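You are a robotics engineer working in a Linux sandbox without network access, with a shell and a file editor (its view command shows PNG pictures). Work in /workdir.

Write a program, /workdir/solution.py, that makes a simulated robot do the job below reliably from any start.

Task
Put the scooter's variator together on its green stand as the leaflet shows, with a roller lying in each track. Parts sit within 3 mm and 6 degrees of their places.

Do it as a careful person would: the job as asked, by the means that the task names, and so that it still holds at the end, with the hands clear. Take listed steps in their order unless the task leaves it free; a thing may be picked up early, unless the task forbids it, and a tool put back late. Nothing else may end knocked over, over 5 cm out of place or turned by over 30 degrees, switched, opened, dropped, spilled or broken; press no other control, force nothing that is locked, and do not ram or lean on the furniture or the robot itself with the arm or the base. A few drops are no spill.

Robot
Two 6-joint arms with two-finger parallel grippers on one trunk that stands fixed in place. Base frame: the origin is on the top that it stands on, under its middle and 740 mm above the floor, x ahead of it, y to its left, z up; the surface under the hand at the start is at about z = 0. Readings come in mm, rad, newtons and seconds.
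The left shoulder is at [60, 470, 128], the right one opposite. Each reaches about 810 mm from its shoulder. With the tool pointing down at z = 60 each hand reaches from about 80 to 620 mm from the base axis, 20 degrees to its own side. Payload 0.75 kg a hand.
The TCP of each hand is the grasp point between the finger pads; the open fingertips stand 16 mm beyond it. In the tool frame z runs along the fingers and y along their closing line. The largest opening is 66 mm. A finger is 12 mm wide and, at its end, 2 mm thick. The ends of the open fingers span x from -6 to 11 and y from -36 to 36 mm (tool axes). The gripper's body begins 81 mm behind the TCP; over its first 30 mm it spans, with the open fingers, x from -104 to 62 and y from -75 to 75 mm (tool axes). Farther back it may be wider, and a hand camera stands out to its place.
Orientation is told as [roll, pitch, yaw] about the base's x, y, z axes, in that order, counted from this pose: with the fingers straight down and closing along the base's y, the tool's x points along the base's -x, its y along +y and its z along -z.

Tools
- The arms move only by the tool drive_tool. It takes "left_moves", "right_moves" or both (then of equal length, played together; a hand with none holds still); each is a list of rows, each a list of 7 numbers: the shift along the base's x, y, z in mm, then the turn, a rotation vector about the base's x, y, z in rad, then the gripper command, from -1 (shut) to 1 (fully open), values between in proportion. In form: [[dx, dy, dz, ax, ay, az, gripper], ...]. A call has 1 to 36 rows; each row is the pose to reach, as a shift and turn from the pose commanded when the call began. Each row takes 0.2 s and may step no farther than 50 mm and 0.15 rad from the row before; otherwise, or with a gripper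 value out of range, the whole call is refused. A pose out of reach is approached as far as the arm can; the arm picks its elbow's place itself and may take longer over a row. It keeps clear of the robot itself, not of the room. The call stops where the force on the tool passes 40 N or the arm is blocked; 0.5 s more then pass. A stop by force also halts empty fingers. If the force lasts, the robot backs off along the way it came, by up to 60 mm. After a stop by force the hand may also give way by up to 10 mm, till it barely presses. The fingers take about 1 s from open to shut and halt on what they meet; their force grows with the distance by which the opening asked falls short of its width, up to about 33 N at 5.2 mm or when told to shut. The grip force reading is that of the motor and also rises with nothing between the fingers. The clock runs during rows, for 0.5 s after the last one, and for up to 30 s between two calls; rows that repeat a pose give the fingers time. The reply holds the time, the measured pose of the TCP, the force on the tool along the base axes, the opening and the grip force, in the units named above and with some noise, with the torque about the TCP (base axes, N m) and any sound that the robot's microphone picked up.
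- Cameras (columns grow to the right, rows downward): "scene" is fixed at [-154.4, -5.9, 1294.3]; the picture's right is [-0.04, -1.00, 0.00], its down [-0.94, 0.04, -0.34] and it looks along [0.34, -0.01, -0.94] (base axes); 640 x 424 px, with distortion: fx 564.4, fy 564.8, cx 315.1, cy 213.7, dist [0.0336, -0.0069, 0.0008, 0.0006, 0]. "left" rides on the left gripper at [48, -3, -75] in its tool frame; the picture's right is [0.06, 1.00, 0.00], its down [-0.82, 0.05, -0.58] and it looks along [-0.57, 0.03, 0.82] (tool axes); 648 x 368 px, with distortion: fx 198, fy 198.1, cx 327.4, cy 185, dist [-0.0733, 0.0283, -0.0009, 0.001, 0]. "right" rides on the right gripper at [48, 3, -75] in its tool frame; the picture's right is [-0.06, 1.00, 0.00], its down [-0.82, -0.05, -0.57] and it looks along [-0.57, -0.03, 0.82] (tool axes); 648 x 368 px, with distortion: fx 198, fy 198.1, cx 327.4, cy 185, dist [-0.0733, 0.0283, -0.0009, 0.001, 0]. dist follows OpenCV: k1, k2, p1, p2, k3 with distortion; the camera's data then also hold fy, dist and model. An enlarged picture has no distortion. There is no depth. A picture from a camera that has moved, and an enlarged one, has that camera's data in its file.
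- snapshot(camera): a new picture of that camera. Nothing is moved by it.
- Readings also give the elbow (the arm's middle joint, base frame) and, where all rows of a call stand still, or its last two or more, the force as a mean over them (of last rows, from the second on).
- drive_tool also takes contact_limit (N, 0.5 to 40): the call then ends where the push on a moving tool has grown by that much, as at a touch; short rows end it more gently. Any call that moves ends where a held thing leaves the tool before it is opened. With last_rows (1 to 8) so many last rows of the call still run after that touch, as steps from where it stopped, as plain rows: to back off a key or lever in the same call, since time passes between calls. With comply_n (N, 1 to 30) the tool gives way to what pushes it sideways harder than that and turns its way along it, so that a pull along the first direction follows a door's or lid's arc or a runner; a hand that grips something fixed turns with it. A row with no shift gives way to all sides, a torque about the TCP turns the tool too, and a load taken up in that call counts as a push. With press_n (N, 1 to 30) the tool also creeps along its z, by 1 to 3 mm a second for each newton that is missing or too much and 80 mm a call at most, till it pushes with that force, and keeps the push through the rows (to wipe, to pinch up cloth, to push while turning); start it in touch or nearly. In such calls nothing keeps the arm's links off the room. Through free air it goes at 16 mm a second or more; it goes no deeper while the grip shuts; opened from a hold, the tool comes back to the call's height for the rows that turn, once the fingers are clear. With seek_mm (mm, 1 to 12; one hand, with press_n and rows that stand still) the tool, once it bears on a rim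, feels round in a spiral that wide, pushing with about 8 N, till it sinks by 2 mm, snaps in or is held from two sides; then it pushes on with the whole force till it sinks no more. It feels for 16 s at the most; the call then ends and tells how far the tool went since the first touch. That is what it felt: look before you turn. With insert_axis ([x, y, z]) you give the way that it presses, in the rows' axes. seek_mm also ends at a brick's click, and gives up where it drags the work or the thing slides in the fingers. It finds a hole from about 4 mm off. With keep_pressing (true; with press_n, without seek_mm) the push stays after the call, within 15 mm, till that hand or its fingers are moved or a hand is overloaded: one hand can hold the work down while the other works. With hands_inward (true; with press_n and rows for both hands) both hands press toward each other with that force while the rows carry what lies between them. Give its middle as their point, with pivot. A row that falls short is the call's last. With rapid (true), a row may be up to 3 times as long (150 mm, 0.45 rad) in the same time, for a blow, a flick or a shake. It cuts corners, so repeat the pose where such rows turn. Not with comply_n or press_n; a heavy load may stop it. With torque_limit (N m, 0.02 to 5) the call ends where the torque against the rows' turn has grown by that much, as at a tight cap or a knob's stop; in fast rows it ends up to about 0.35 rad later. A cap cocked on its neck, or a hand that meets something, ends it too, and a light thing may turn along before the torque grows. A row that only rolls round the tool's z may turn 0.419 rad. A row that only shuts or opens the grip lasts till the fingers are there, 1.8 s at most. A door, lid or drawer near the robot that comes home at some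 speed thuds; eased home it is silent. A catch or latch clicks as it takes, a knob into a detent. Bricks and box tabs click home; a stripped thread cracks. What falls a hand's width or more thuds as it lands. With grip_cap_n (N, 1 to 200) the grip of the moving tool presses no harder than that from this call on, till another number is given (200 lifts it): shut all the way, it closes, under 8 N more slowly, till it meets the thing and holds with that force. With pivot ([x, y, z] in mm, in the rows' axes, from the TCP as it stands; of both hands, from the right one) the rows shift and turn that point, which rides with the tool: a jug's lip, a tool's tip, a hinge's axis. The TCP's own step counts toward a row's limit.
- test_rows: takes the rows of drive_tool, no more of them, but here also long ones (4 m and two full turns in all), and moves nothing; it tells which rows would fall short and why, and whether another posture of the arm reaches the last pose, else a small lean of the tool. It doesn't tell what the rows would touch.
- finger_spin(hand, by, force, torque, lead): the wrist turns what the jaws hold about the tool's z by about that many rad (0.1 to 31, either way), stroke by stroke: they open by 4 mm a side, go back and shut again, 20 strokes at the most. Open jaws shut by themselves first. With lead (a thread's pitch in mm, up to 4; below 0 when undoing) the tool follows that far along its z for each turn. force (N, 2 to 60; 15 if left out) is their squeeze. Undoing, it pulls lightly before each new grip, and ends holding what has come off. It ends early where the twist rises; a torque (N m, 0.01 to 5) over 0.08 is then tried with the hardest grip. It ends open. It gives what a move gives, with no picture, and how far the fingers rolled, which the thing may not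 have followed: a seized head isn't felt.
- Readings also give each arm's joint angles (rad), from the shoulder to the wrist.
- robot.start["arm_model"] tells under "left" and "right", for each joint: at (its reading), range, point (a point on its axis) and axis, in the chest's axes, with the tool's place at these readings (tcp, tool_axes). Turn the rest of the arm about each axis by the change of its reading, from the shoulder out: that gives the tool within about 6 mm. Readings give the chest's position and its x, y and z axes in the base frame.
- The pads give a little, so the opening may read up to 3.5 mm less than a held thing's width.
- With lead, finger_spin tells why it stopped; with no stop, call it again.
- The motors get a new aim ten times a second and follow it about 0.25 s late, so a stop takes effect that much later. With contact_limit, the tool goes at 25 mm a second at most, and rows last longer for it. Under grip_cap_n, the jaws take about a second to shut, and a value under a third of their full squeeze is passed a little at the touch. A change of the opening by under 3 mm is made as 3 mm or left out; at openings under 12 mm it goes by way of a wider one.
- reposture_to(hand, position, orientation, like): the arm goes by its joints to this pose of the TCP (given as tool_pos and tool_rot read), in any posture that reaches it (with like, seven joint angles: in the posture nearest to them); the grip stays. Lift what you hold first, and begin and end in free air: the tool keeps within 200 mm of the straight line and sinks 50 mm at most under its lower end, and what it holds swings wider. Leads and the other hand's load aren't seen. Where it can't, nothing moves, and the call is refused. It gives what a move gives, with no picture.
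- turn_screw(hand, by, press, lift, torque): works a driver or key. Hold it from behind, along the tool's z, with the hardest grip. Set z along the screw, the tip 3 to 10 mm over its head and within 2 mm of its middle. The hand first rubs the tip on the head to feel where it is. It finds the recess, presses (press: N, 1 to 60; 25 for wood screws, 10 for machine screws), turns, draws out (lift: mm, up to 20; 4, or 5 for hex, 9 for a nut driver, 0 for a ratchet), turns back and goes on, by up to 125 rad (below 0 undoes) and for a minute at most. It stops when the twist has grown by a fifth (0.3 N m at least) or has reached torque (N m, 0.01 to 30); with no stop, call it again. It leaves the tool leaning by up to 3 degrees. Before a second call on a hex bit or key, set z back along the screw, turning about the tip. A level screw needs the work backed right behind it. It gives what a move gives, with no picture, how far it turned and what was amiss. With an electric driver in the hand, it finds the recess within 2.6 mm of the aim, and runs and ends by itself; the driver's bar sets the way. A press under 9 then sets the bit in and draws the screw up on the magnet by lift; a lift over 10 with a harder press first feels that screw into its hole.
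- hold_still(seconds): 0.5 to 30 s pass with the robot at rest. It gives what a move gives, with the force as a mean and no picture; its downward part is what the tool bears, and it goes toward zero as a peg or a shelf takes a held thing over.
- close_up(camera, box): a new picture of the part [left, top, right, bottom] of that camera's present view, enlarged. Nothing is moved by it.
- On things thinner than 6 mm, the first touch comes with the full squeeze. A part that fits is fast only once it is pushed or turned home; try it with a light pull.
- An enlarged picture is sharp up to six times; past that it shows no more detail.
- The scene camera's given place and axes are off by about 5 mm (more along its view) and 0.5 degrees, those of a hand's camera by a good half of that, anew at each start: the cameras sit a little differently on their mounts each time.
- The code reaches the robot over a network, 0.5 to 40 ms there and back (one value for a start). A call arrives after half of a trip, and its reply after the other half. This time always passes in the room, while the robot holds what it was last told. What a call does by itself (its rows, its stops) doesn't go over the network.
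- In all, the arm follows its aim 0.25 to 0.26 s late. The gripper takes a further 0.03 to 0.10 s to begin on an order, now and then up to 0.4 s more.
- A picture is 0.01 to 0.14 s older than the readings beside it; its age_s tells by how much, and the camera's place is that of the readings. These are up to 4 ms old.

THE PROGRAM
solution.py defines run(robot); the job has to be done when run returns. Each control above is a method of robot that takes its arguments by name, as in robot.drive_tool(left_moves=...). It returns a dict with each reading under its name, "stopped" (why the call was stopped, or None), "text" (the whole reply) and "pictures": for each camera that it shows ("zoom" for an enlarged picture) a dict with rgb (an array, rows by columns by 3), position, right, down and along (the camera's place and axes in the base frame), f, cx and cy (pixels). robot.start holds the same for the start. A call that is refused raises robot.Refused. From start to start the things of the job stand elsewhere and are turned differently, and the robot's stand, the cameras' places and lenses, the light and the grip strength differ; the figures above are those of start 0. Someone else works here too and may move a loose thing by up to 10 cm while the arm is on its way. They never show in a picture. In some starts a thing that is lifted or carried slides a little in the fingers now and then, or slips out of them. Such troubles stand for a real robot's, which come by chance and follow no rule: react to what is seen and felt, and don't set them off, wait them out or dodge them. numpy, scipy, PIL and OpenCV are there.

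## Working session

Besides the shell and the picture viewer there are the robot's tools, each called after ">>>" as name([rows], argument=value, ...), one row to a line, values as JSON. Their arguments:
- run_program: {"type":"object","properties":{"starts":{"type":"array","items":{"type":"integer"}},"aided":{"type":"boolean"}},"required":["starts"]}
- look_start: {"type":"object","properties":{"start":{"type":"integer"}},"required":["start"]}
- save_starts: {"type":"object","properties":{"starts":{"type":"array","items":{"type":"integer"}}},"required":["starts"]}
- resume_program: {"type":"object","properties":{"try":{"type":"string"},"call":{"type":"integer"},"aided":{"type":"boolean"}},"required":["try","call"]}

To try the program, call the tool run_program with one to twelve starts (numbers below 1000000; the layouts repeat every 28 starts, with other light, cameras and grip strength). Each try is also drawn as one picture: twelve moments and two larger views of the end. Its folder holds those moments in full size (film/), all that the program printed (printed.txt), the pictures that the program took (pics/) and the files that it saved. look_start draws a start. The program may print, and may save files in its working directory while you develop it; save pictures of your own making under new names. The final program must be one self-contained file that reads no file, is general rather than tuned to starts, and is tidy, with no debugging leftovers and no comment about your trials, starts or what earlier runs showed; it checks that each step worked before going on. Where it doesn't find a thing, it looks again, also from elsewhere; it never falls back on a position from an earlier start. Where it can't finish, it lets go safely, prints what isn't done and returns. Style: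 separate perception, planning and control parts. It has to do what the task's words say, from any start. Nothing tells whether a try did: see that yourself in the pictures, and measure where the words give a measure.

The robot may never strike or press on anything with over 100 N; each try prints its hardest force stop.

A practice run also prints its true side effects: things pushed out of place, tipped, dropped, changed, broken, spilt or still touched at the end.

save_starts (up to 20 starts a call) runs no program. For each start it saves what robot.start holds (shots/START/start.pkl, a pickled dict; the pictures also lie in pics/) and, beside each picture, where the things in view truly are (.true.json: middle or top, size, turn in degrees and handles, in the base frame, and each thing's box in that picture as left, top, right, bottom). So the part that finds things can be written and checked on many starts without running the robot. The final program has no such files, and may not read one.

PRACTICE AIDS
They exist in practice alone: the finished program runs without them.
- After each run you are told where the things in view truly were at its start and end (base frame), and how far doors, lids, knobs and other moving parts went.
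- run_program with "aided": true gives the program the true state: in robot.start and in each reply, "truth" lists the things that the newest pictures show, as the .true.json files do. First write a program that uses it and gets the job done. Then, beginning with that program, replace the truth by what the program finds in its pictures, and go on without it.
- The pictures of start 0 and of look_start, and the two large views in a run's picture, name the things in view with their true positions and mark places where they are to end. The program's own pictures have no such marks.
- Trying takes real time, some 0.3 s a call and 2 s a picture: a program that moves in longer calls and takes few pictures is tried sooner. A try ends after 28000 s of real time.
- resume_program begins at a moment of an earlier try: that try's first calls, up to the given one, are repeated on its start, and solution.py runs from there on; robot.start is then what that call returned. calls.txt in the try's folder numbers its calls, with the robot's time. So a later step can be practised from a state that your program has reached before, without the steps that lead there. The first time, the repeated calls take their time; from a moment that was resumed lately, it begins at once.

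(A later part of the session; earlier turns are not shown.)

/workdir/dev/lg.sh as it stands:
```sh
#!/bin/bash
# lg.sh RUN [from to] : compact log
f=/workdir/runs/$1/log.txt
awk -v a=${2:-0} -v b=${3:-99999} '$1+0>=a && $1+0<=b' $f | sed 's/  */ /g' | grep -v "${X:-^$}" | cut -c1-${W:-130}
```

>>> run_program(starts=[267,268,269,270,271,273,274,275,276,278,280,281])

```text
start 267: the program ran to its end; ended at 600 s after 396 calls; force stops 0; side effects: none; picture: runs/043_start267/film.png
truly, at the start (base frame, mm): pulley boss middle [103.0, -96.0, 19.0], turned 137.0 degrees; roller weight middle [216.0, -140.0, 18.0], turned -22.0 degrees; roller weight middle [208.0, -242.0, 18.0], turned 51.0 degrees; roller weight middle [250.0, 125.0, 18.0], turned -90.0 degrees; roller weight middle [217.0, 24.0, 18.0], turned -160.0 degrees; roller weight middle [290.0, 55.0, 18.0], turned -66.0 degrees; roller weight middle [208.0, 135.0, 18.0], turned -108.0 degrees; slide piece middle [371.0, -20.0, 17.0], turned -163.0 degrees; slide piece middle [371.0, 128.0, 17.0], turned 65.0 degrees; slide piece middle [509.0, 183.0, 8.0], turned 39.0 degrees; ramp plate middle [310.0, -345.0, 23.0], turned -90.0 degrees; thrust collar middle [451.0, -109.0, 13.0], turned 80.0 degrees; variator pulley middle [325.0, -130.0, 47.0], turned -90.0 degrees; variator job board middle [340.0, -130.0, 15.0], turned -90.0 degrees; leaflet middle [612.0, -71.0, 133.0], turned -95.0 degrees
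truly, at the end (base frame, mm): roller weight middle [337.0, -108.0, 54.0], turned 60.0 degrees; roller weight middle [349.0, -130.0, 54.0], turned 0.0 degrees; roller weight middle [312.0, -151.0, 54.0], turned -120.0 degrees; roller weight middle [312.0, -108.0, 54.0], turned -62.0 degrees; roller weight middle [300.0, -130.0, 54.0], turned 0.0 degrees; roller weight middle [337.0, -151.0, 54.0], turned -60.0 degrees; slide piece middle [355.0, -113.0, 62.0], turned 30.0 degrees; slide piece middle [295.0, -112.0, 62.0], turned 150.0 degrees; slide piece middle [325.0, -165.0, 62.0], turned -90.0 degrees; ramp plate middle [325.0, -130.0, 69.0], turned -90.0 degrees; thrust collar middle [325.0, -130.0, 78.0], turned 85.0 degrees; yellow cloth middle [304.0, -627.0, 20.0], its own corners [[372.0, -530.0, 1.0], [299.0, -591.0, 1.0], [166.0, -629.0, 1.0], [406.0, -703.0, 1.0]], 32% lying open; variator pulley middle [325.0, -130.0, 47.0], turned -90.0 degrees; variator job board middle [340.0, -130.0, 15.0], turned -90.0 degrees
Setback: there is no way to take a roller
The variator is put together.

start 268: the program ran to its end; ended at 608 s after 399 calls; force stops 0; side effects: none; picture: runs/043_start268/film.png
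truly, at the start (base frame, mm): pulley boss middle [134.0, -75.0, 19.0], turned -175.0 degrees; roller weight middle [99.0, 13.0, 9.0], turned 89.0 degrees; roller weight middle [229.0, -142.0, 18.0], turned 32.0 degrees; roller weight middle [227.0, 85.0, 18.0], turned 103.0 degrees; roller weight middle [230.0, -248.0, 18.0], turned -10.0 degrees; roller weight middle [292.0, -69.0, 18.0], turned -142.0 degrees; roller weight middle [280.0, 106.0, 18.0], turned -176.0 degrees; slide piece middle [463.0, -217.0, 17.0], turned -151.0 degrees; slide piece middle [379.0, 92.0, 17.0], turned -41.0 degrees; slide piece middle [377.0, 165.0, 8.0], turned -24.0 degrees; ramp plate middle [310.0, -395.0, 23.0], turned -90.0 degrees; thrust collar middle [425.0, -273.0, 13.0], turned -179.0 degrees; variator pulley middle [325.0, -180.0, 47.0], turned -90.0 degrees; variator job board middle [340.0, -180.0, 15.0], turned -90.0 degrees; leaflet middle [619.0, -233.0, 133.0], turned -92.0 degrees
truly, at the end (base frame, mm): roller weight middle [337.0, -159.0, 54.0], turned 60.0 degrees; roller weight middle [313.0, -201.0, 54.0], turned 60.0 degrees; roller weight middle [350.0, -180.0, 54.0], turned 0.0 degrees; roller weight middle [313.0, -159.0, 54.0], turned -60.0 degrees; roller weight middle [338.0, -202.0, 54.0], turned 120.0 degrees; slide piece middle [356.0, -162.0, 62.0], turned 30.0 degrees; slide piece middle [294.0, -162.0, 62.0], turned 150.0 degrees; slide piece middle [325.0, -216.0, 62.0], turned -90.0 degrees; ramp plate middle [325.0, -180.0, 69.0], turned -90.0 degrees; thrust collar middle [325.0, -180.0, 78.0], turned -147.0 degrees; variator pulley middle [325.0, -180.0, 47.0], turned -90.0 degrees; variator job board middle [340.0, -180.0,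 15.0], turned -90.0 degrees; yellow cloth middle [304.0, -677.0, 20.0], its own corners [[372.0, -580.0, 1.0], [300.0, -641.0, 1.0], [166.0, -679.0, 1.0], [406.0, -753.0, 1.0]], 32% lying open; leaflet middle [619.0, -233.0, 133.0], turned -92.0 degrees
Setback: a slide is not where it was
The variator is put together.

start 269: the program ran to its end; ended at 651 s after 417 calls; force stops 0; side effects: none; picture: runs/043_start269/film.png
truly, at the start (base frame, mm): pulley boss middle [284.0, -66.0, 28.0], turned -9.0 degrees; roller weight middle [183.0, -41.0, 9.0], turned -69.0 degrees; roller weight middle [229.0, -258.0, 18.0], turned 136.0 degrees; roller weight middle [325.0, 139.0, 9.0], turned -177.0 degrees; roller weight middle [215.0, -202.0, 18.0], turned -35.0 degrees; roller weight middle [265.0, 13.0, 18.0], turned 165.0 degrees; roller weight middle [312.0, 108.0, 18.0], turned -102.0 degrees; slide piece middle [428.0, -86.0, 17.0], turned -113.0 degrees; slide piece middle [387.0, 51.0, 17.0], turned 31.0 degrees; slide piece middle [428.0, 79.0, 17.0], turned -62.0 degrees; ramp plate middle [310.0, -395.0, 23.0], turned -90.0 degrees; thrust collar middle [423.0, -292.0, 13.0], turned 75.0 degrees; variator pulley middle [325.0, -180.0, 47.0], turned -90.0 degrees; variator job board middle [340.0, -180.0, 15.0], turned -90.0 degrees; leaflet middle [622.0, -94.0, 133.0], turned -91.0 degrees
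truly, at the end (base frame, mm): pulley boss middle [325.0, -180.0, 44.0], turned -2.0 degrees; roller weight middle [313.0, -159.0, 54.0], turned -60.0 degrees; roller weight middle [350.0, -180.0, 54.0], turned -180.0 degrees; roller weight middle [337.0, -200.0, 54.0], turned 120.0 degrees; roller weight middle [337.0, -159.0, 54.0], turned 60.0 degrees; roller weight middle [300.0, -180.0, 54.0], turned 0.0 degrees; roller weight middle [313.0, -202.0, 54.0], turned -122.0 degrees; slide piece middle [356.0, -162.0, 62.0], turned 30.0 degrees; slide piece middle [294.0, -162.0, 62.0], turned 150.0 degrees; slide piece middle [325.0, -216.0, 62.0], turned -90.0 degrees; ramp plate middle [325.0, -179.0, 69.0], turned -90.0 degrees; thrust collar middle [325.0, -180.0, 78.0], turned 101.0 degrees; variator pulley middle [325.0, -180.0, 47.0], turned -90.0 degrees; variator job board middle [340.0, -180.0, 15.0], turned -90.0 degrees; yellow cloth middle [304.0, -678.0, 20.0], its own corners [[371.0, -580.0, 1.0], [299.0, -641.0, 1.0], [166.0, -679.0, 1.0], [406.0, -753.0, 1.0]], 32% lying open
Setback: a roller is not where it was
Setback: the fingers missed a roller
The variator is put together.

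start 270: the program ran to its end; ended at 641 s after 439 calls; force stops 0; side effects: none; picture: runs/043_start270/film.png
truly, at the start (base frame, mm): pulley boss middle [214.0, -93.0, 28.0], turned 89.0 degrees; roller weight middle [283.0, -29.0, 18.0], turned 115.0 degrees; roller weight middle [210.0, -245.0, 18.0], turned 158.0 degrees; roller weight middle [283.0, 67.0, 18.0], turned -38.0 degrees; roller weight middle [213.0, -3.0, 18.0], turned 121.0 degrees; roller weight middle [245.0, 47.0, 18.0], turned 87.0 degrees; roller weight middle [320.0, 102.0, 18.0], turned 138.0 degrees; slide piece middle [492.0, -86.0, 6.0], turned 177.0 degrees; slide piece middle [470.0, -1.0, 17.0], turned -153.0 degrees; slide piece middle [363.0, 65.0, 17.0], turned 85.0 degrees; ramp plate middle [310.0, -395.0, 23.0], turned -90.0 degrees; thrust collar middle [463.0, -331.0, 13.0], turned 145.0 degrees; variator pulley middle [325.0, -180.0, 47.0], turned -90.0 degrees; variator job board middle [340.0, -180.0, 15.0], turned -90.0 degrees; leaflet middle [611.0, -193.0, 133.0], turned -92.0 degrees
truly, at the end (base frame, mm): pulley boss middle [325.0, -180.0, 44.0], turned -19.0 degrees; roller weight middle [313.0, -158.0, 54.0], turned 120.0 degrees; roller weight middle [349.0, -180.0, 54.0], turned 180.0 degrees; roller weight middle [313.0, -201.0, 54.0], turned -120.0 degrees; roller weight middle [337.0, -159.0, 54.0], turned 60.0 degrees; roller weight middle [300.0, -180.0, 54.0], turned 0.0 degrees; roller weight middle [337.0, -200.0, 54.0], turned 120.0 degrees; slide piece middle [356.0, -162.0, 62.0], turned 30.0 degrees; slide piece middle [325.0, -215.0, 62.0], turned -91.0 degrees; slide piece middle [295.0, -162.0, 62.0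], turned 150.0 degrees; ramp plate middle [325.0, -180.0, 69.0], turned -90.0 degrees; thrust collar middle [325.0, -180.0, 78.0], turned 174.0 degrees; variator pulley middle [325.0, -180.0, 47.0], turned -90.0 degrees; variator job board middle [340.0, -180.0, 15.0], turned -90.0 degrees; yellow cloth middle [304.0, -677.0, 20.0], its own corners [[372.0, -580.0, 1.0], [300.0, -641.0, 1.0], [166.0, -679.0, 1.0], [406.0, -753.0, 1.0]], 32% lying open; leaflet middle [611.0, -193.0, 133.0], turned -92.0 degrees
Setback: the right arm was stopped: stopped in row 8 (right hand): the held thing left the tool; the commanded pose is now the measured one
Setback: a roller is not where it was
The variator is put together.

start 271: the program ran to its end; ended at 598 s after 403 calls; force stops 0; side effects: none; picture: runs/043_start271/film.png
truly, at the start (base frame, mm): pulley boss middle [124.0, -150.0, 19.0], turned -36.0 degrees; roller weight middle [247.0, -188.0, 18.0], turned -89.0 degrees; roller weight middle [167.0, 118.0, 9.0], turned 116.0 degrees; roller weight middle [223.0, 177.0, 18.0], turned -168.0 degrees; roller weight middle [288.0, -207.0, 18.0], turned -97.0 degrees; roller weight middle [212.0, 141.0, 18.0], turned -117.0 degrees; roller weight middle [232.0, 207.0, 18.0], turned 177.0 degrees; slide piece middle [429.0, -198.0, 17.0], turned 92.0 degrees; slide piece middle [382.0, 153.0, 17.0], turned 134.0 degrees; slide piece middle [463.0, 126.0, 17.0], turned -173.0 degrees; ramp plate middle [310.0, -295.0, 23.0], turned -90.0 degrees; thrust collar middle [448.0, -133.0, 13.0], turned -55.0 degrees; variator pulley middle [325.0, -80.0, 47.0], turned -90.0 degrees; variator job board middle [340.0, -80.0, 15.0], turned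 -90.0 degrees; leaflet middle [614.0, -62.0, 133.0], turned -93.0 degrees
truly, at the end (base frame, mm): roller weight middle [350.0, -80.0, 54.0], turned -180.0 degrees; roller weight middle [313.0, -58.0, 54.0], turned 120.0 degrees; roller weight middle [312.0, -101.0, 54.0], turned -120.0 degrees; roller weight middle [337.0, -58.0, 54.0], turned -120.0 degrees; roller weight middle [301.0, -80.0, 54.0], turned 180.0 degrees; roller weight middle [337.0, -102.0, 54.0], turned 119.0 degrees; slide piece middle [355.0, -62.0, 62.0], turned 30.0 degrees; slide piece middle [295.0, -62.0, 62.0], turned 150.0 degrees; slide piece middle [325.0, -115.0, 62.0], turned -90.0 degrees; ramp plate middle [325.0, -80.0, 69.0], turned -90.0 degrees; thrust collar middle [325.0, -80.0, 78.0], turned -30.0 degrees; yellow cloth middle [304.0, -577.0, 20.0], its own corners [[372.0, -480.0, 1.0], [299.0, -541.0, 1.0], [166.0, -579.0, 1.0], [406.0, -653.0, 1.0]], 32% lying open; variator pulley middle [325.0, -80.0, 47.0], turned -90.0 degrees; variator job board middle [340.0, -80.0, 15.0], turned -90.0 degrees
The variator is put together.

start 273: the program ran to its end; ended at 721 s after 454 calls; force stops 0; side effects: none; picture: runs/043_start273/film.png
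truly, at the start (base frame, mm): pulley boss middle [173.0, -40.0, 10.0], turned -90.0 degrees; roller weight middle [210.0, -177.0, 18.0], turned -44.0 degrees; roller weight middle [186.0, 7.0, 7.0], turned 126.0 degrees; roller weight middle [294.0, 157.0, 18.0], turned 149.0 degrees; roller weight middle [133.0, -195.0, 9.0], turned -105.0 degrees; roller weight middle [292.0, -23.0, 18.0], turned -106.0 degrees; roller weight middle [254.0, 157.0, 18.0], turned 65.0 degrees; slide piece middle [349.0, -255.0, 17.0], turned 69.0 degrees; slide piece middle [488.0, 190.0, 8.0], turned -140.0 degrees; slide piece middle [385.0, 218.0, 8.0], turned 147.0 degrees; ramp plate middle [310.0, -345.0, 23.0], turned -90.0 degrees; thrust collar middle [455.0, -192.0, 13.0], turned 92.0 degrees; variator pulley middle [325.0, -130.0, 47.0], turned -90.0 degrees; variator job board middle [340.0, -130.0, 15.0], turned -90.0 degrees; leaflet middle [611.0, -164.0, 133.0], turned -95.0 degrees
truly, at the end (base frame, mm): pulley boss middle [325.0, -130.0, 44.0], turned 116.0 degrees; roller weight middle [337.0, -108.0, 54.0], turned -120.0 degrees; roller weight middle [313.0, -109.0, 54.0], turned -60.0 degrees; roller weight middle [338.0, -152.0, 54.0], turned 120.0 degrees; roller weight middle [300.0, -130.0, 54.0], turned -180.0 degrees; roller weight middle [313.0, -150.0, 54.0], turned 60.0 degrees; slide piece middle [356.0, -112.0, 62.0], turned 30.0 degrees; slide piece middle [325.0, -165.0, 62.0], turned -90.0 degrees; slide piece middle [295.0, -112.0, 62.0], turned 150.0 degrees; ramp plate middle [325.0, -130.0, 69.0], turned -90.0 degrees; thrust collar middle [325.0, -130.0, 78.0], turned 94.0 degrees; yellow cloth middle [304.0, -628.0, 20.0], its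 own corners [[371.0, -530.0, 1.0], [299.0, -591.0, 1.0], [166.0, -629.0, 1.0], [406.0, -703.0, 1.0]], 32% lying open; variator pulley middle [325.0, -130.0, 47.0], turned -90.0 degrees; variator job board middle [340.0, -130.0, 15.0], turned -90.0 degrees; leaflet middle [611.0, -164.0, 133.0], turned -95.0 degrees
Setback: a roller is not where it was
The variator is put together.

start 274: the program ran to its end; ended at 543 s after 384 calls; force stops 0; side effects: none; picture: runs/043_start274/film.png
truly, at the start (base frame, mm): pulley boss middle [170.0, -96.0, 11.0], turned 90.0 degrees; roller weight middle [124.0, -288.0, 9.0], turned 165.0 degrees; roller weight middle [277.0, -5.0, 18.0], turned -9.0 degrees; roller weight middle [177.0, 101.0, 9.0], turned 8.0 degrees; roller weight middle [214.0, -145.0, 18.0], turned 152.0 degrees; roller weight middle [234.0, -291.0, 18.0], turned 158.0 degrees; roller weight middle [309.0, 98.0, 18.0], turned 88.0 degrees; slide piece middle [439.0, -160.0, 17.0], turned 1.0 degrees; slide piece middle [423.0, 37.0, 17.0], turned -132.0 degrees; slide piece middle [387.0, 187.0, 8.0], turned -100.0 degrees; ramp plate middle [310.0, -395.0, 23.0], turned -90.0 degrees; thrust collar middle [439.0, -297.0, 13.0], turned -176.0 degrees; variator pulley middle [325.0, -180.0, 47.0], turned -90.0 degrees; variator job board middle [340.0, -180.0, 15.0], turned -90.0 degrees; leaflet middle [607.0, -116.0, 133.0], turned -86.0 degrees
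truly, at the end (base frame, mm): pulley boss middle [325.0, -180.0, 44.0], turned 111.0 degrees; roller weight middle [301.0, -180.0, 54.0], turned 180.0 degrees; roller weight middle [312.0, -201.0, 54.0], turned -120.0 degrees; roller weight middle [313.0, -158.0, 54.0], turned 120.0 degrees; roller weight middle [336.0, -159.0, 54.0], turned -120.0 degrees; roller weight middle [337.0, -201.0, 54.0], turned 120.0 degrees; slide piece middle [356.0, -162.0, 62.0], turned 30.0 degrees; slide piece middle [294.0, -162.0, 62.0], turned 150.0 degrees; slide piece middle [325.0, -216.0, 62.0], turned -93.0 degrees; ramp plate middle [325.0, -180.0, 69.0], turned -90.0 degrees; thrust collar middle [325.0, -180.0, 78.0], turned -150.0 degrees; variator pulley middle [325.0, -180.0, 47.0], turned -90.0 degrees; variator job board middle [340.0, -180.0, 15.0], turned -90.0 degrees; yellow cloth middle [304.0, -678.0, 20.0], its own corners [[371.0, -580.0, 1.0], [299.0, -641.0, 1.0], [166.0, -679.0, 1.0], [406.0, -753.0, 1.0]], 32% lying open; leaflet middle [607.0, -116.0, 133.0], turned -86.0 degrees
Setback: a roller is not where it was
The variator is put together.

start 275: the program ran to its end; ended at 638 s after 928 calls; force stops 0; side effects: none; picture: runs/043_start275/film.png
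truly, at the start (base frame, mm): pulley boss middle [179.0, -210.0, 11.0], turned 90.0 degrees; roller weight middle [123.0, 15.0, 9.0], turned -72.0 degrees; roller weight middle [129.0, -81.0, 9.0], turned -33.0 degrees; roller weight middle [183.0, 175.0, 7.0], turned 114.0 degrees; roller weight middle [217.0, -75.0, 18.0], turned 170.0 degrees; roller weight middle [162.0, 60.0, 9.0], turned 38.0 degrees; roller weight middle [291.0, 174.0, 18.0], turned -180.0 degrees; slide piece middle [430.0, -199.0, 17.0], turned 20.0 degrees; slide piece middle [404.0, 85.0, 17.0], turned -91.0 degrees; slide piece middle [467.0, 207.0, 17.0], turned -32.0 degrees; ramp plate middle [310.0, -295.0, 23.0], turned -90.0 degrees; thrust collar middle [441.0, -24.0, 13.0], turned -13.0 degrees; variator pulley middle [325.0, -80.0, 47.0], turned -90.0 degrees; variator job board middle [340.0, -80.0, 15.0], turned -90.0 degrees; leaflet middle [609.0, -14.0, 133.0], turned -89.0 degrees
truly, at the end (base frame, mm): pulley boss middle [193.0, -124.0, 11.0], turned 7.0 degrees; roller weight middle [123.0, 15.0, 9.0], turned -72.0 degrees; roller weight middle [129.0, -81.0, 9.0], turned -33.0 degrees; roller weight middle [183.0, 175.0, 7.0], turned 114.0 degrees; roller weight middle [215.0, -75.0, 18.0], turned 170.0 degrees; roller weight middle [162.0, 60.0, 9.0], turned 38.0 degrees; roller weight middle [289.0, 174.0, 18.0], turned -180.0 degrees; slide piece middle [430.0, -199.0, 17.0], turned 20.0 degrees; slide piece middle [404.0, 85.0, 17.0], turned -91.0 degrees; slide piece middle [467.0, 207.0, 17.0], turned -32.0 degrees; ramp plate middle [310.0, -295.0, 23.0], turned -90.0 degrees; thrust collar middle [441.0, -24.0, 13.0], turned -13.0 degrees; yellow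 cloth middle [304.0, -577.0, 20.0], its own corners [[372.0, -480.0, 1.0], [299.0, -541.0, 1.0], [166.0, -579.0, 1.0], [406.0, -653.0, 1.0]], 32% lying open; variator pulley middle [325.0, -80.0, 47.0], turned -90.0 degrees; variator job board middle [340.0, -80.0, 15.0], turned -90.0 degrees
Setback: a boss is not where it was
Setback: there is no way to take a boss
Setback: there is no way to take a boss
Setback: there is no way to take a boss
Setback: there is no way to take a boss
Setback: there is no way to take a boss
Setback: a boss is not where it was
Setback: there is no way to take a boss
Setback: a boss is not where it was
Not done; still to be fitted: boss, roller, roller, roller, roller, roller, roller, slide, slide, slide, plate, collar

start 276: the program ran to its end; ended at 652 s after 523 calls; force stops 0; side effects: none; picture: runs/043_start276/film.png
truly, at the start (base frame, mm): pulley boss middle [224.0, -55.0, 28.0], turned -77.0 degrees; roller weight middle [143.0, -19.0, 9.0], turned 160.0 degrees; roller weight middle [173.0, -189.0, 9.0], turned 70.0 degrees; roller weight middle [345.0, 84.0, 18.0], turned -76.0 degrees; roller weight middle [131.0, -281.0, 9.0], turned -174.0 degrees; roller weight middle [170.0, -69.0, 9.0], turned 33.0 degrees; roller weight middle [215.0, 93.0, 18.0], turned -146.0 degrees; slide piece middle [447.0, -243.0, 17.0], turned -130.0 degrees; slide piece middle [518.0, 80.0, 8.0], turned 139.0 degrees; slide piece middle [477.0, 177.0, 8.0], turned -99.0 degrees; ramp plate middle [310.0, -395.0, 23.0], turned -90.0 degrees; thrust collar middle [369.0, -39.0, 13.0], turned -148.0 degrees; variator pulley middle [325.0, -180.0, 47.0], turned -90.0 degrees; variator job board middle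 [340.0, -180.0, 15.0], turned -90.0 degrees; leaflet middle [613.0, -238.0, 133.0], turned -94.0 degrees
truly, at the end (base frame, mm): pulley boss middle [325.0, -180.0, 44.0], turned -104.0 degrees; roller weight middle [301.0, -180.0, 54.0], turned -1.0 degrees; roller weight middle [336.0, -159.0, 54.0], turned 60.0 degrees; roller weight middle [337.0, -202.0, 54.0], turned -60.0 degrees; roller weight middle [349.0, -180.0, 54.0], turned 179.0 degrees; roller weight middle [313.0, -159.0, 54.0], turned 120.0 degrees; roller weight middle [312.0, -202.0, 54.0], turned -120.0 degrees; slide piece middle [355.0, -162.0, 62.0], turned 30.0 degrees; slide piece middle [294.0, -163.0, 62.0], turned 150.0 degrees; slide piece middle [325.0, -215.0, 62.0], turned -90.0 degrees; ramp plate middle [324.0, -181.0, 84.0], turned -92.0 degrees; thrust collar middle [369.0, -39.0, 13.0], turned -148.0 degrees; variator pulley middle [325.0, -180.0, 47.0], turned -90.0 degrees; variator job board middle [340.0, -180.0, 15.0], turned -90.0 degrees; yellow cloth middle [304.0, -678.0, 20.0], its own corners [[371.0, -580.0, 1.0], [299.0, -641.0, 1.0], [166.0, -679.0, 1.0], [406.0, -753.0, 1.0]], 32% lying open; leaflet middle [613.0, -238.0, 133.0], turned -94.0 degrees
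Setback: the right arm was stopped: stopped in row 12 (right hand): the held thing left the tool; the commanded pose is now the measured one
Setback: the pulley is not where it was
Setback: the pulley is not where it was
Setback: the pulley is not where it was
Setback: the pulley is not where it was
Setback: the pulley is not where it was
Setback: the pulley is not where it was
Setback: the pulley is not where it was
Setback: the pulley is not where it was
Not done; still to be fitted: plate, collar

start 278: the program ran to its end; ended at 619 s after 404 calls; force stops 0; side effects: none; picture: runs/043_start278/film.png
truly, at the start (base frame, mm): pulley boss middle [155.0, -168.0, 19.0], turned -52.0 degrees; roller weight middle [302.0, -232.0, 18.0], turned 28.0 degrees; roller weight middle [179.0, -138.0, 7.0], turned 49.0 degrees; roller weight middle [223.0, 158.0, 18.0], turned 103.0 degrees; roller weight middle [210.0, 51.0, 18.0], turned 48.0 degrees; roller weight middle [312.0, -3.0, 20.0], turned 30.0 degrees; roller weight middle [251.0, 189.0, 9.0], turned 176.0 degrees; slide piece middle [422.0, -141.0, 17.0], turned -107.0 degrees; slide piece middle [473.0, 159.0, 17.0], turned -171.0 degrees; slide piece middle [415.0, 124.0, 17.0], turned 167.0 degrees; ramp plate middle [310.0, -345.0, 23.0], turned -90.0 degrees; thrust collar middle [430.0, -308.0, 13.0], turned 70.0 degrees; variator pulley middle [325.0, -130.0, 47.0], turned -90.0 degrees; variator job board middle [340.0, -130.0, 15.0], turned -90.0 degrees; leaflet middle [615.0, -142.0, 133.0], turned -93.0 degrees
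truly, at the end (base frame, mm): pulley boss middle [325.0, -130.0, 44.0], turned -81.0 degrees; roller weight middle [350.0, -131.0, 54.0], turned 0.0 degrees; roller weight middle [337.0, -108.0, 54.0], turned 60.0 degrees; roller weight middle [313.0, -151.0, 54.0], turned 60.0 degrees; roller weight middle [300.0, -130.0, 54.0], turned 0.0 degrees; roller weight middle [313.0, -109.0, 54.0], turned 120.0 degrees; roller weight middle [337.0, -151.0, 54.0], turned 120.0 degrees; slide piece middle [356.0, -112.0, 62.0], turned 30.0 degrees; slide piece middle [325.0, -165.0, 62.0], turned -90.0 degrees; slide piece middle [295.0, -113.0, 62.0], turned 150.0 degrees; ramp plate middle [325.0, -130.0, 69.0], turned -90.0 degrees; thrust collar middle [325.0, -130.0, 78.0], turned 99.0 degrees; yellow cloth middle [304.0, -628.0, 20.0], its own corners [[371.0, -530.0, 1.0], [299.0, -591.0, 1.0], [166.0, -629.0, 1.0], [406.0, -703.0, 1.0]], 32% lying open; variator pulley middle [325.0, -130.0, 47.0], turned -90.0 degrees; variator job board middle [340.0, -130.0, 15.0], turned -90.0 degrees; leaflet middle [615.0, -142.0, 133.0], turned -93.0 degrees
The variator is put together.

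start 280: the program ran to its end; ended at 648 s after 417 calls; force stops 0; side effects: none; picture: runs/043_start280/film.png
truly, at the start (base frame, mm): pulley boss middle [300.0, -215.0, 28.0], turned -115.0 degrees; roller weight middle [125.0, -47.0, 9.0], turned -105.0 degrees; roller weight middle [213.0, -59.0, 18.0], turned 28.0 degrees; roller weight middle [228.0, 179.0, 18.0], turned -172.0 degrees; roller weight middle [268.0, 127.0, 18.0], turned 58.0 degrees; roller weight middle [210.0, -126.0, 18.0], turned 79.0 degrees; roller weight middle [331.0, 175.0, 18.0], turned -84.0 degrees; slide piece middle [363.0, 54.0, 17.0], turned -132.0 degrees; slide piece middle [498.0, 144.0, 8.0], turned 158.0 degrees; slide piece middle [460.0, 137.0, 17.0], turned -14.0 degrees; ramp plate middle [310.0, -295.0, 23.0], turned -90.0 degrees; thrust collar middle [453.0, -13.0, 13.0], turned -127.0 degrees; variator pulley middle [325.0, -80.0, 47.0], turned -90.0 degrees; variator job board middle [340.0, -80.0, 15.0], turned -90.0 degrees; leaflet middle [619.0, -114.0, 133.0], turned -92.0 degrees
truly, at the end (base frame, mm): pulley boss middle [325.0, -80.0, 44.0], turned -84.0 degrees; roller weight middle [338.0, -58.0, 54.0], turned -121.0 degrees; roller weight middle [313.0, -58.0, 54.0], turned 120.0 degrees; roller weight middle [312.0, -101.0, 54.0], turned -120.0 degrees; roller weight middle [300.0, -80.0, 54.0], turned 0.0 degrees; roller weight middle [350.0, -80.0, 54.0], turned 0.0 degrees; roller weight middle [337.0, -102.0, 54.0], turned -60.0 degrees; slide piece middle [356.0, -62.0, 62.0], turned 30.0 degrees; slide piece middle [325.0, -115.0, 62.0], turned -90.0 degrees; slide piece middle [295.0, -62.0, 62.0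], turned 150.0 degrees; ramp plate middle [325.0, -79.0, 69.0], turned -90.0 degrees; thrust collar middle [325.0, -80.0, 78.0], turned -127.0 degrees; yellow cloth middle [304.0, -578.0, 20.0], its own corners [[371.0, -480.0, 1.0], [299.0, -541.0, 1.0], [166.0, -579.0, 1.0], [406.0, -653.0, 1.0]], 32% lying open; variator pulley middle [325.0, -80.0, 47.0], turned -90.0 degrees; variator job board middle [340.0, -80.0, 15.0], turned -90.0 degrees
The variator is put together.

start 281: the program ran to its end; ended at 773 s after 613 calls; force stops 0; side effects: none; picture: runs/043_start281/film.png
truly, at the start (base frame, mm): pulley boss middle [136.0, -41.0, 19.0], turned -134.0 degrees; roller weight middle [308.0, -76.0, 18.0], turned -45.0 degrees; roller weight middle [122.0, 36.0, 9.0], turned -18.0 degrees; roller weight middle [331.0, 91.0, 18.0], turned 0.0 degrees; roller weight middle [102.0, -85.0, 9.0], turned -157.0 degrees; roller weight middle [51.0, -103.0, 9.0], turned -172.0 degrees; roller weight middle [290.0, 68.0, 18.0], turned -34.0 degrees; slide piece middle [342.0, -4.0, 17.0], turned 112.0 degrees; slide piece middle [426.0, 105.0, 17.0], turned -126.0 degrees; slide piece middle [458.0, 44.0, 17.0], turned -104.0 degrees; ramp plate middle [310.0, -395.0, 23.0], turned -90.0 degrees; thrust collar middle [464.0, -75.0, 13.0], turned 69.0 degrees; variator pulley middle [325.0, -180.0, 47.0], turned -90.0 degrees; variator job board middle [340.0, -180.0, 15.0], turned -90.0 degrees; leaflet middle [603.0, -186.0, 133.0], turned -91.0 degrees
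truly, at the end (base frame, mm): roller weight middle [312.0, -158.0, 54.0], turned -61.0 degrees; roller weight middle [336.0, -201.0, 54.0], turned -60.0 degrees; roller weight middle [312.0, -201.0, 54.0], turned 60.0 degrees; slide piece middle [356.0, -162.0, 62.0], turned 30.0 degrees; slide piece middle [324.0, -215.0, 62.0], turned -90.0 degrees; slide piece middle [294.0, -162.0, 62.0], turned 150.0 degrees; ramp plate middle [325.0, -180.0, 69.0], turned -91.0 degrees; thrust collar middle [464.0, -75.0, 13.0], turned 69.0 degrees; variator pulley middle [325.0, -180.0, 47.0], turned -90.0 degrees; variator job board middle [340.0, -180.0, 15.0], turned -90.0 degrees; yellow cloth middle [304.0, -678.0, 20.0], its own corners [[371.0, -580.0, 1.0], [299.0, -641.0, 1.0], [166.0, -679.0, 1.0], [406.0, -753.0, 1.0]], 32% lying open; leaflet middle [603.0, -186.0, 133.0], turned -91.0 degrees
Setback: a roller is not where it was
Setback: the pulley is not where it was
Setback: the pulley is not where it was
Setback: the pulley is not where it was
Setback: the pulley is not where it was
Setback: the pulley is not where it was
Setback: the pulley is not where it was
Setback: the pulley is not where it was
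Setback: the pulley is not where it was
Setback: the pulley is not where it was
Not done; still to be fitted: plate, collar
```

```bash
cd /workdir; X="test_rows" bash dev/lg.sh 043_start275 | head -70; grep test_rows runs/043_start275/log.txt | sed 's/^ *[0-9]* *[0-9]* //' | cut -c1-120 | sort | uniq -c | sort -rn | head
```

```text
 5 6 sight right True 0.70 766 miss [313.97 -67.36 7.84] [ 2.8 0.96 -1.68] left [-0. 0.01 -0.01] all (0.2)
 8 11 sight right True 0.83 648 miss [-1.3 -5.9 -1.64] [-0.14 0.95 0.08] left [-0.04 0.09 -0.08] all (1.1,1.1)
 9 11 fingers 0.97 [ 40.87 2.5 -86.64]
 12 15 sight right True 0.78 726 miss [1.1 1.22 0.61] [-0.02 0.15 -0.05] left [-0.17 -0.1 -0.21] all (1.8,1.2,1.0)
 16 18 sight right True 0.85 622 miss [ 0.15 -0.38 0.59] [-0.03 0.06 -0.12] left [ 0.05 0.12 -0.26] all (2.0,0.9,1.1,1.0)
 16 18 leaflet (array([189., 62.]), np.float64(1.5999999999999979))
 20 21 rec plate (79,161,20) -> None fit 0.12 702 col 0.00
 20 21 rec boss (79,161,20) -> None fit 0.39 179 col 0.00
 21 21 rec plate (-109,-7,20) -> None fit 0.24 560 col 0.00
 21 21 rec boss (-109,-7,20) -> None fit 0.28 191 col 0.00
 22 21 rec plate (-153,125,20) -> None fit 0.22 688 col 0.00
 22 21 rec boss (-153,125,20) -> None fit 0.40 203 col 0.00
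 23 21 rec roller (-30,261,14) -> (-34.4,253.6,17.1) z(-0.0,1.0,0.0) yaw 92 fit 0.71 397 col 0.98
 24 21 rec roller (-137,241,14) -> (-144.3,259.0,0.2) z(-0.0,0.0,1.0) yaw -5 fit 0.75 372 col 0.62
 25 21 rec roller (-190,-5,14) -> (-195.8,-2.7,9.4) z(0.5,0.8,0.0) yaw 53 fit 0.74 308 col 0.97
 26 21 rec roller (-198,88,14) -> (-202.7,93.6,8.2) z(0.9,0.3,-0.0) yaw -158 fit 0.62 327 col 0.99
 27 21 rec roller (-106,5,14) -> (-108.5,3.8,17.8) z(0.2,1.0,-0.0) yaw -101 fit 0.70 351 col 0.97
 28 21 rec roller (-165,135,14) -> (-165.2,140.8,5.2) z(-0.6,0.8,0.0) yaw 107 fit 0.82 375 col 0.88
 29 21 rec boss (125,60,14) -> None fit 0.26 323 col 0.00
 30 21 rec boss (108,52,14) -> None fit 0.27 326 col 0.00
 31 21 rec collar (125,59,14) -> (115.1,54.5,13.3) z(-0.0,0.0,1.0) yaw 4 fit 0.80 454 col 0.96
 32 21 rec boss (-137,241,14) -> None fit 0.35 275 col 0.00
 33 21 rec slide (82,166,14) -> (78.3,163.5,16.1) z(-0.0,-0.0,1.0) yaw -91 fit 0.74 282 col 0.96
 34 21 rec slide (140,284,14) -> (140.6,284.7,16.4) z(0.0,-0.0,1.0) yaw -31 fit 0.83 197 col 0.76
 35 21 rec slide (-136,239,14) -> None fit 0.53 172 col 0.00
 35 21 rec boss (-136,239,14) -> None fit 0.32 354 col 0.00
 36 21 rec slide (-10,257,14) -> None fit 0.37 206 col 0.00
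 36 21 rec boss (-10,257,14) -> None fit 0.40 293 col 0.00
 37 21 rec slide (-75,138,14) -> None fit 0.40 241 col 0.00
 37 21 rec boss (-75,138,14) -> None fit 0.20 343 col 0.00
 38 21 rec slide (-74,197,14) -> None fit 0.45 185 col 0.00
 38 21 rec boss (-74,197,14) -> None fit 0.20 384 col 0.00
 39 21 rec boss (-137,239,30) -> None fit 0.36 259 col 0.00
 40 21 rec boss (-108,-23,30) -> None fit 0.23 174 col 0.00
 41 21 rec boss (180,139,30) -> None fit 0.34 298 col 0.00
 45 32 rec plate (-17,-193,20) -> None fit 0.27 376 col 0.00
 45 32 rec boss (-17,-193,20) -> None fit 0.42 148 col 0.00
 46 32 rec plate (-137,-145,20) -> None fit 0.19 660 col 0.00
 46 32 rec boss (-137,-145,20) -> (-146.4,-130.2,10.4) z(1.0,-0.0,-0.0) yaw -178 fit 0.75 210 col 0.80
 47 32 rec plate (103,-121,20) -> None fit 0.13 712 col 0.00
 48 32 rec slide (102,-121,14) -> (105.5,-119.1,16.6) z(-0.0,0.0,1.0) yaw 20 fit 0.85 276 col 0.93
 52 36 rec plate (-16,-219,20) -> (-15.3,-214.4,17.6) z(-0.0,0.0,1.0) yaw 0 fit 0.78 852 col 0.80
 56 44 sight left True 0.78 612 miss [ 0.96 3.03 -2.47] [-0.67 1.79 2.18] left [-0. -0.01 0.01] all (2.1,0.9,1.1,1.0,0.2)
 57 44 fingers 0.93 [ 44.79 -2.48 -92.29]
 60 46 sight left True 0.81 527 miss [-0.43 -0.5 1.02] [ 0.05 0.27 -0.23] left [-0.05 -0.02 -0.14] all (2.1,1.0,1.0,1.1,1.2,1.0)
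 62 53 PLAN boss right lean -40 open 32 cost 0.85 tips (-140,-130,8) spot (38,-128,9) way 1
 63 57 down (-0.6,1.3,0.5) bias (0,-3,4,0,-4,-0)
 64 57 hov boss (-146,-130,10) -> None fit 0.43 532 col 0.55
 64 57 stray boss (-146,-130,10) -> None fit 0.24 442 col 0.80
 64 57 PRINT Setback: a boss is not where it was
 69 66 grip 66.0 -> 66.1
 71 66 rec boss (-22,-26,20) -> None fit 0.37 252 col 0.00
 72 66 rec boss (26,30,20) -> None fit 0.00 0 col 0.00
 73 66 rec boss (-138,-70,20) -> (-132.0,-42.6,9.5) z(-0.1,1.0,0.0) yaw 179 fit 0.77 268 col 0.80
 73 66 PRINT Setback: there is no way to take a boss
 78 70 rec boss (-24,-35,20) -> None fit 0.34 221 col 0.00
 79 70 rec boss (-144,237,20) -> None fit 0.34 180 col 0.00
 80 70 rec boss (-160,117,20) -> None fit 0.33 143 col 0.00
 81 70 rec boss (-4,49,20) -> None fit 0.00 0 col 0.00
 82 70 rec boss (-143,237,14) -> None fit 0.33 199 col 0.00
 83 70 rec boss (14,20,14) -> None fit 0.00 0 col 0.00
 84 70 rec boss (-143,237,14) -> None fit 0.32 198 col 0.00
 85 70 rec boss (14,21,14) -> None fit 0.00 0 col 0.00
 86 70 rec boss (-127,-66,14) -> (-132.5,-43.9,11.3) z(-0.1,1.0,-0.0) yaw 4 fit 0.78 421 col 0.80
 86 70 PRINT Setback: there is no way to take a boss
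 91 74 rec boss (-25,-32,20) -> None fit 0.41 218 col 0.00
 92 74 rec boss (-145,236,20) -> None fit 0.39 182 col 0.00
 93 74 rec boss (-161,120,20) -> None fit 0.33 221 col 0.00
 94 74 rec boss (-137,-68,20) -> None fit 0.47 220 col 0.80
 95 74 rec boss (-143,236,14) -> None fit 0.28 197 col 0.00
      1 test_rows 1 is at the shoulder); short by 2.0 mm and 1.152 rad; another posture of the arm reaches t
```

```bash
cd /workdir && grep -n "PLAN plate" runs/043_start276/log.txt runs/043_start281/log.txt | cut -c1-150; bash dev/lg.sh 043_start276 360 440 | head -60
```

```text
runs/043_start276/log.txt:320:340   480 PLAN plate right lean 0 open 34 cost 0.13 tips (-19,-214,21) spot False way 2
runs/043_start276/log.txt:323:342   486 PLAN plate right lean 0 open 34 cost 0.01 tips (-18,-215,21) spot False way 1
runs/043_start281/log.txt:339:389   550 PLAN plate right lean 0 open 34 cost 0.14 tips (-18,-214,21) spot False way 2
runs/043_start281/log.txt:342:391   556 PLAN plate right lean 0 open 34 cost 0.01 tips (-15,-214,22) spot False way 1
382 529 PRINT Setback: the pulley is not where it was
405 549 PRINT Setback: the pulley is not where it was
428 568 PRINT Setback: the pulley is not where it was
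```

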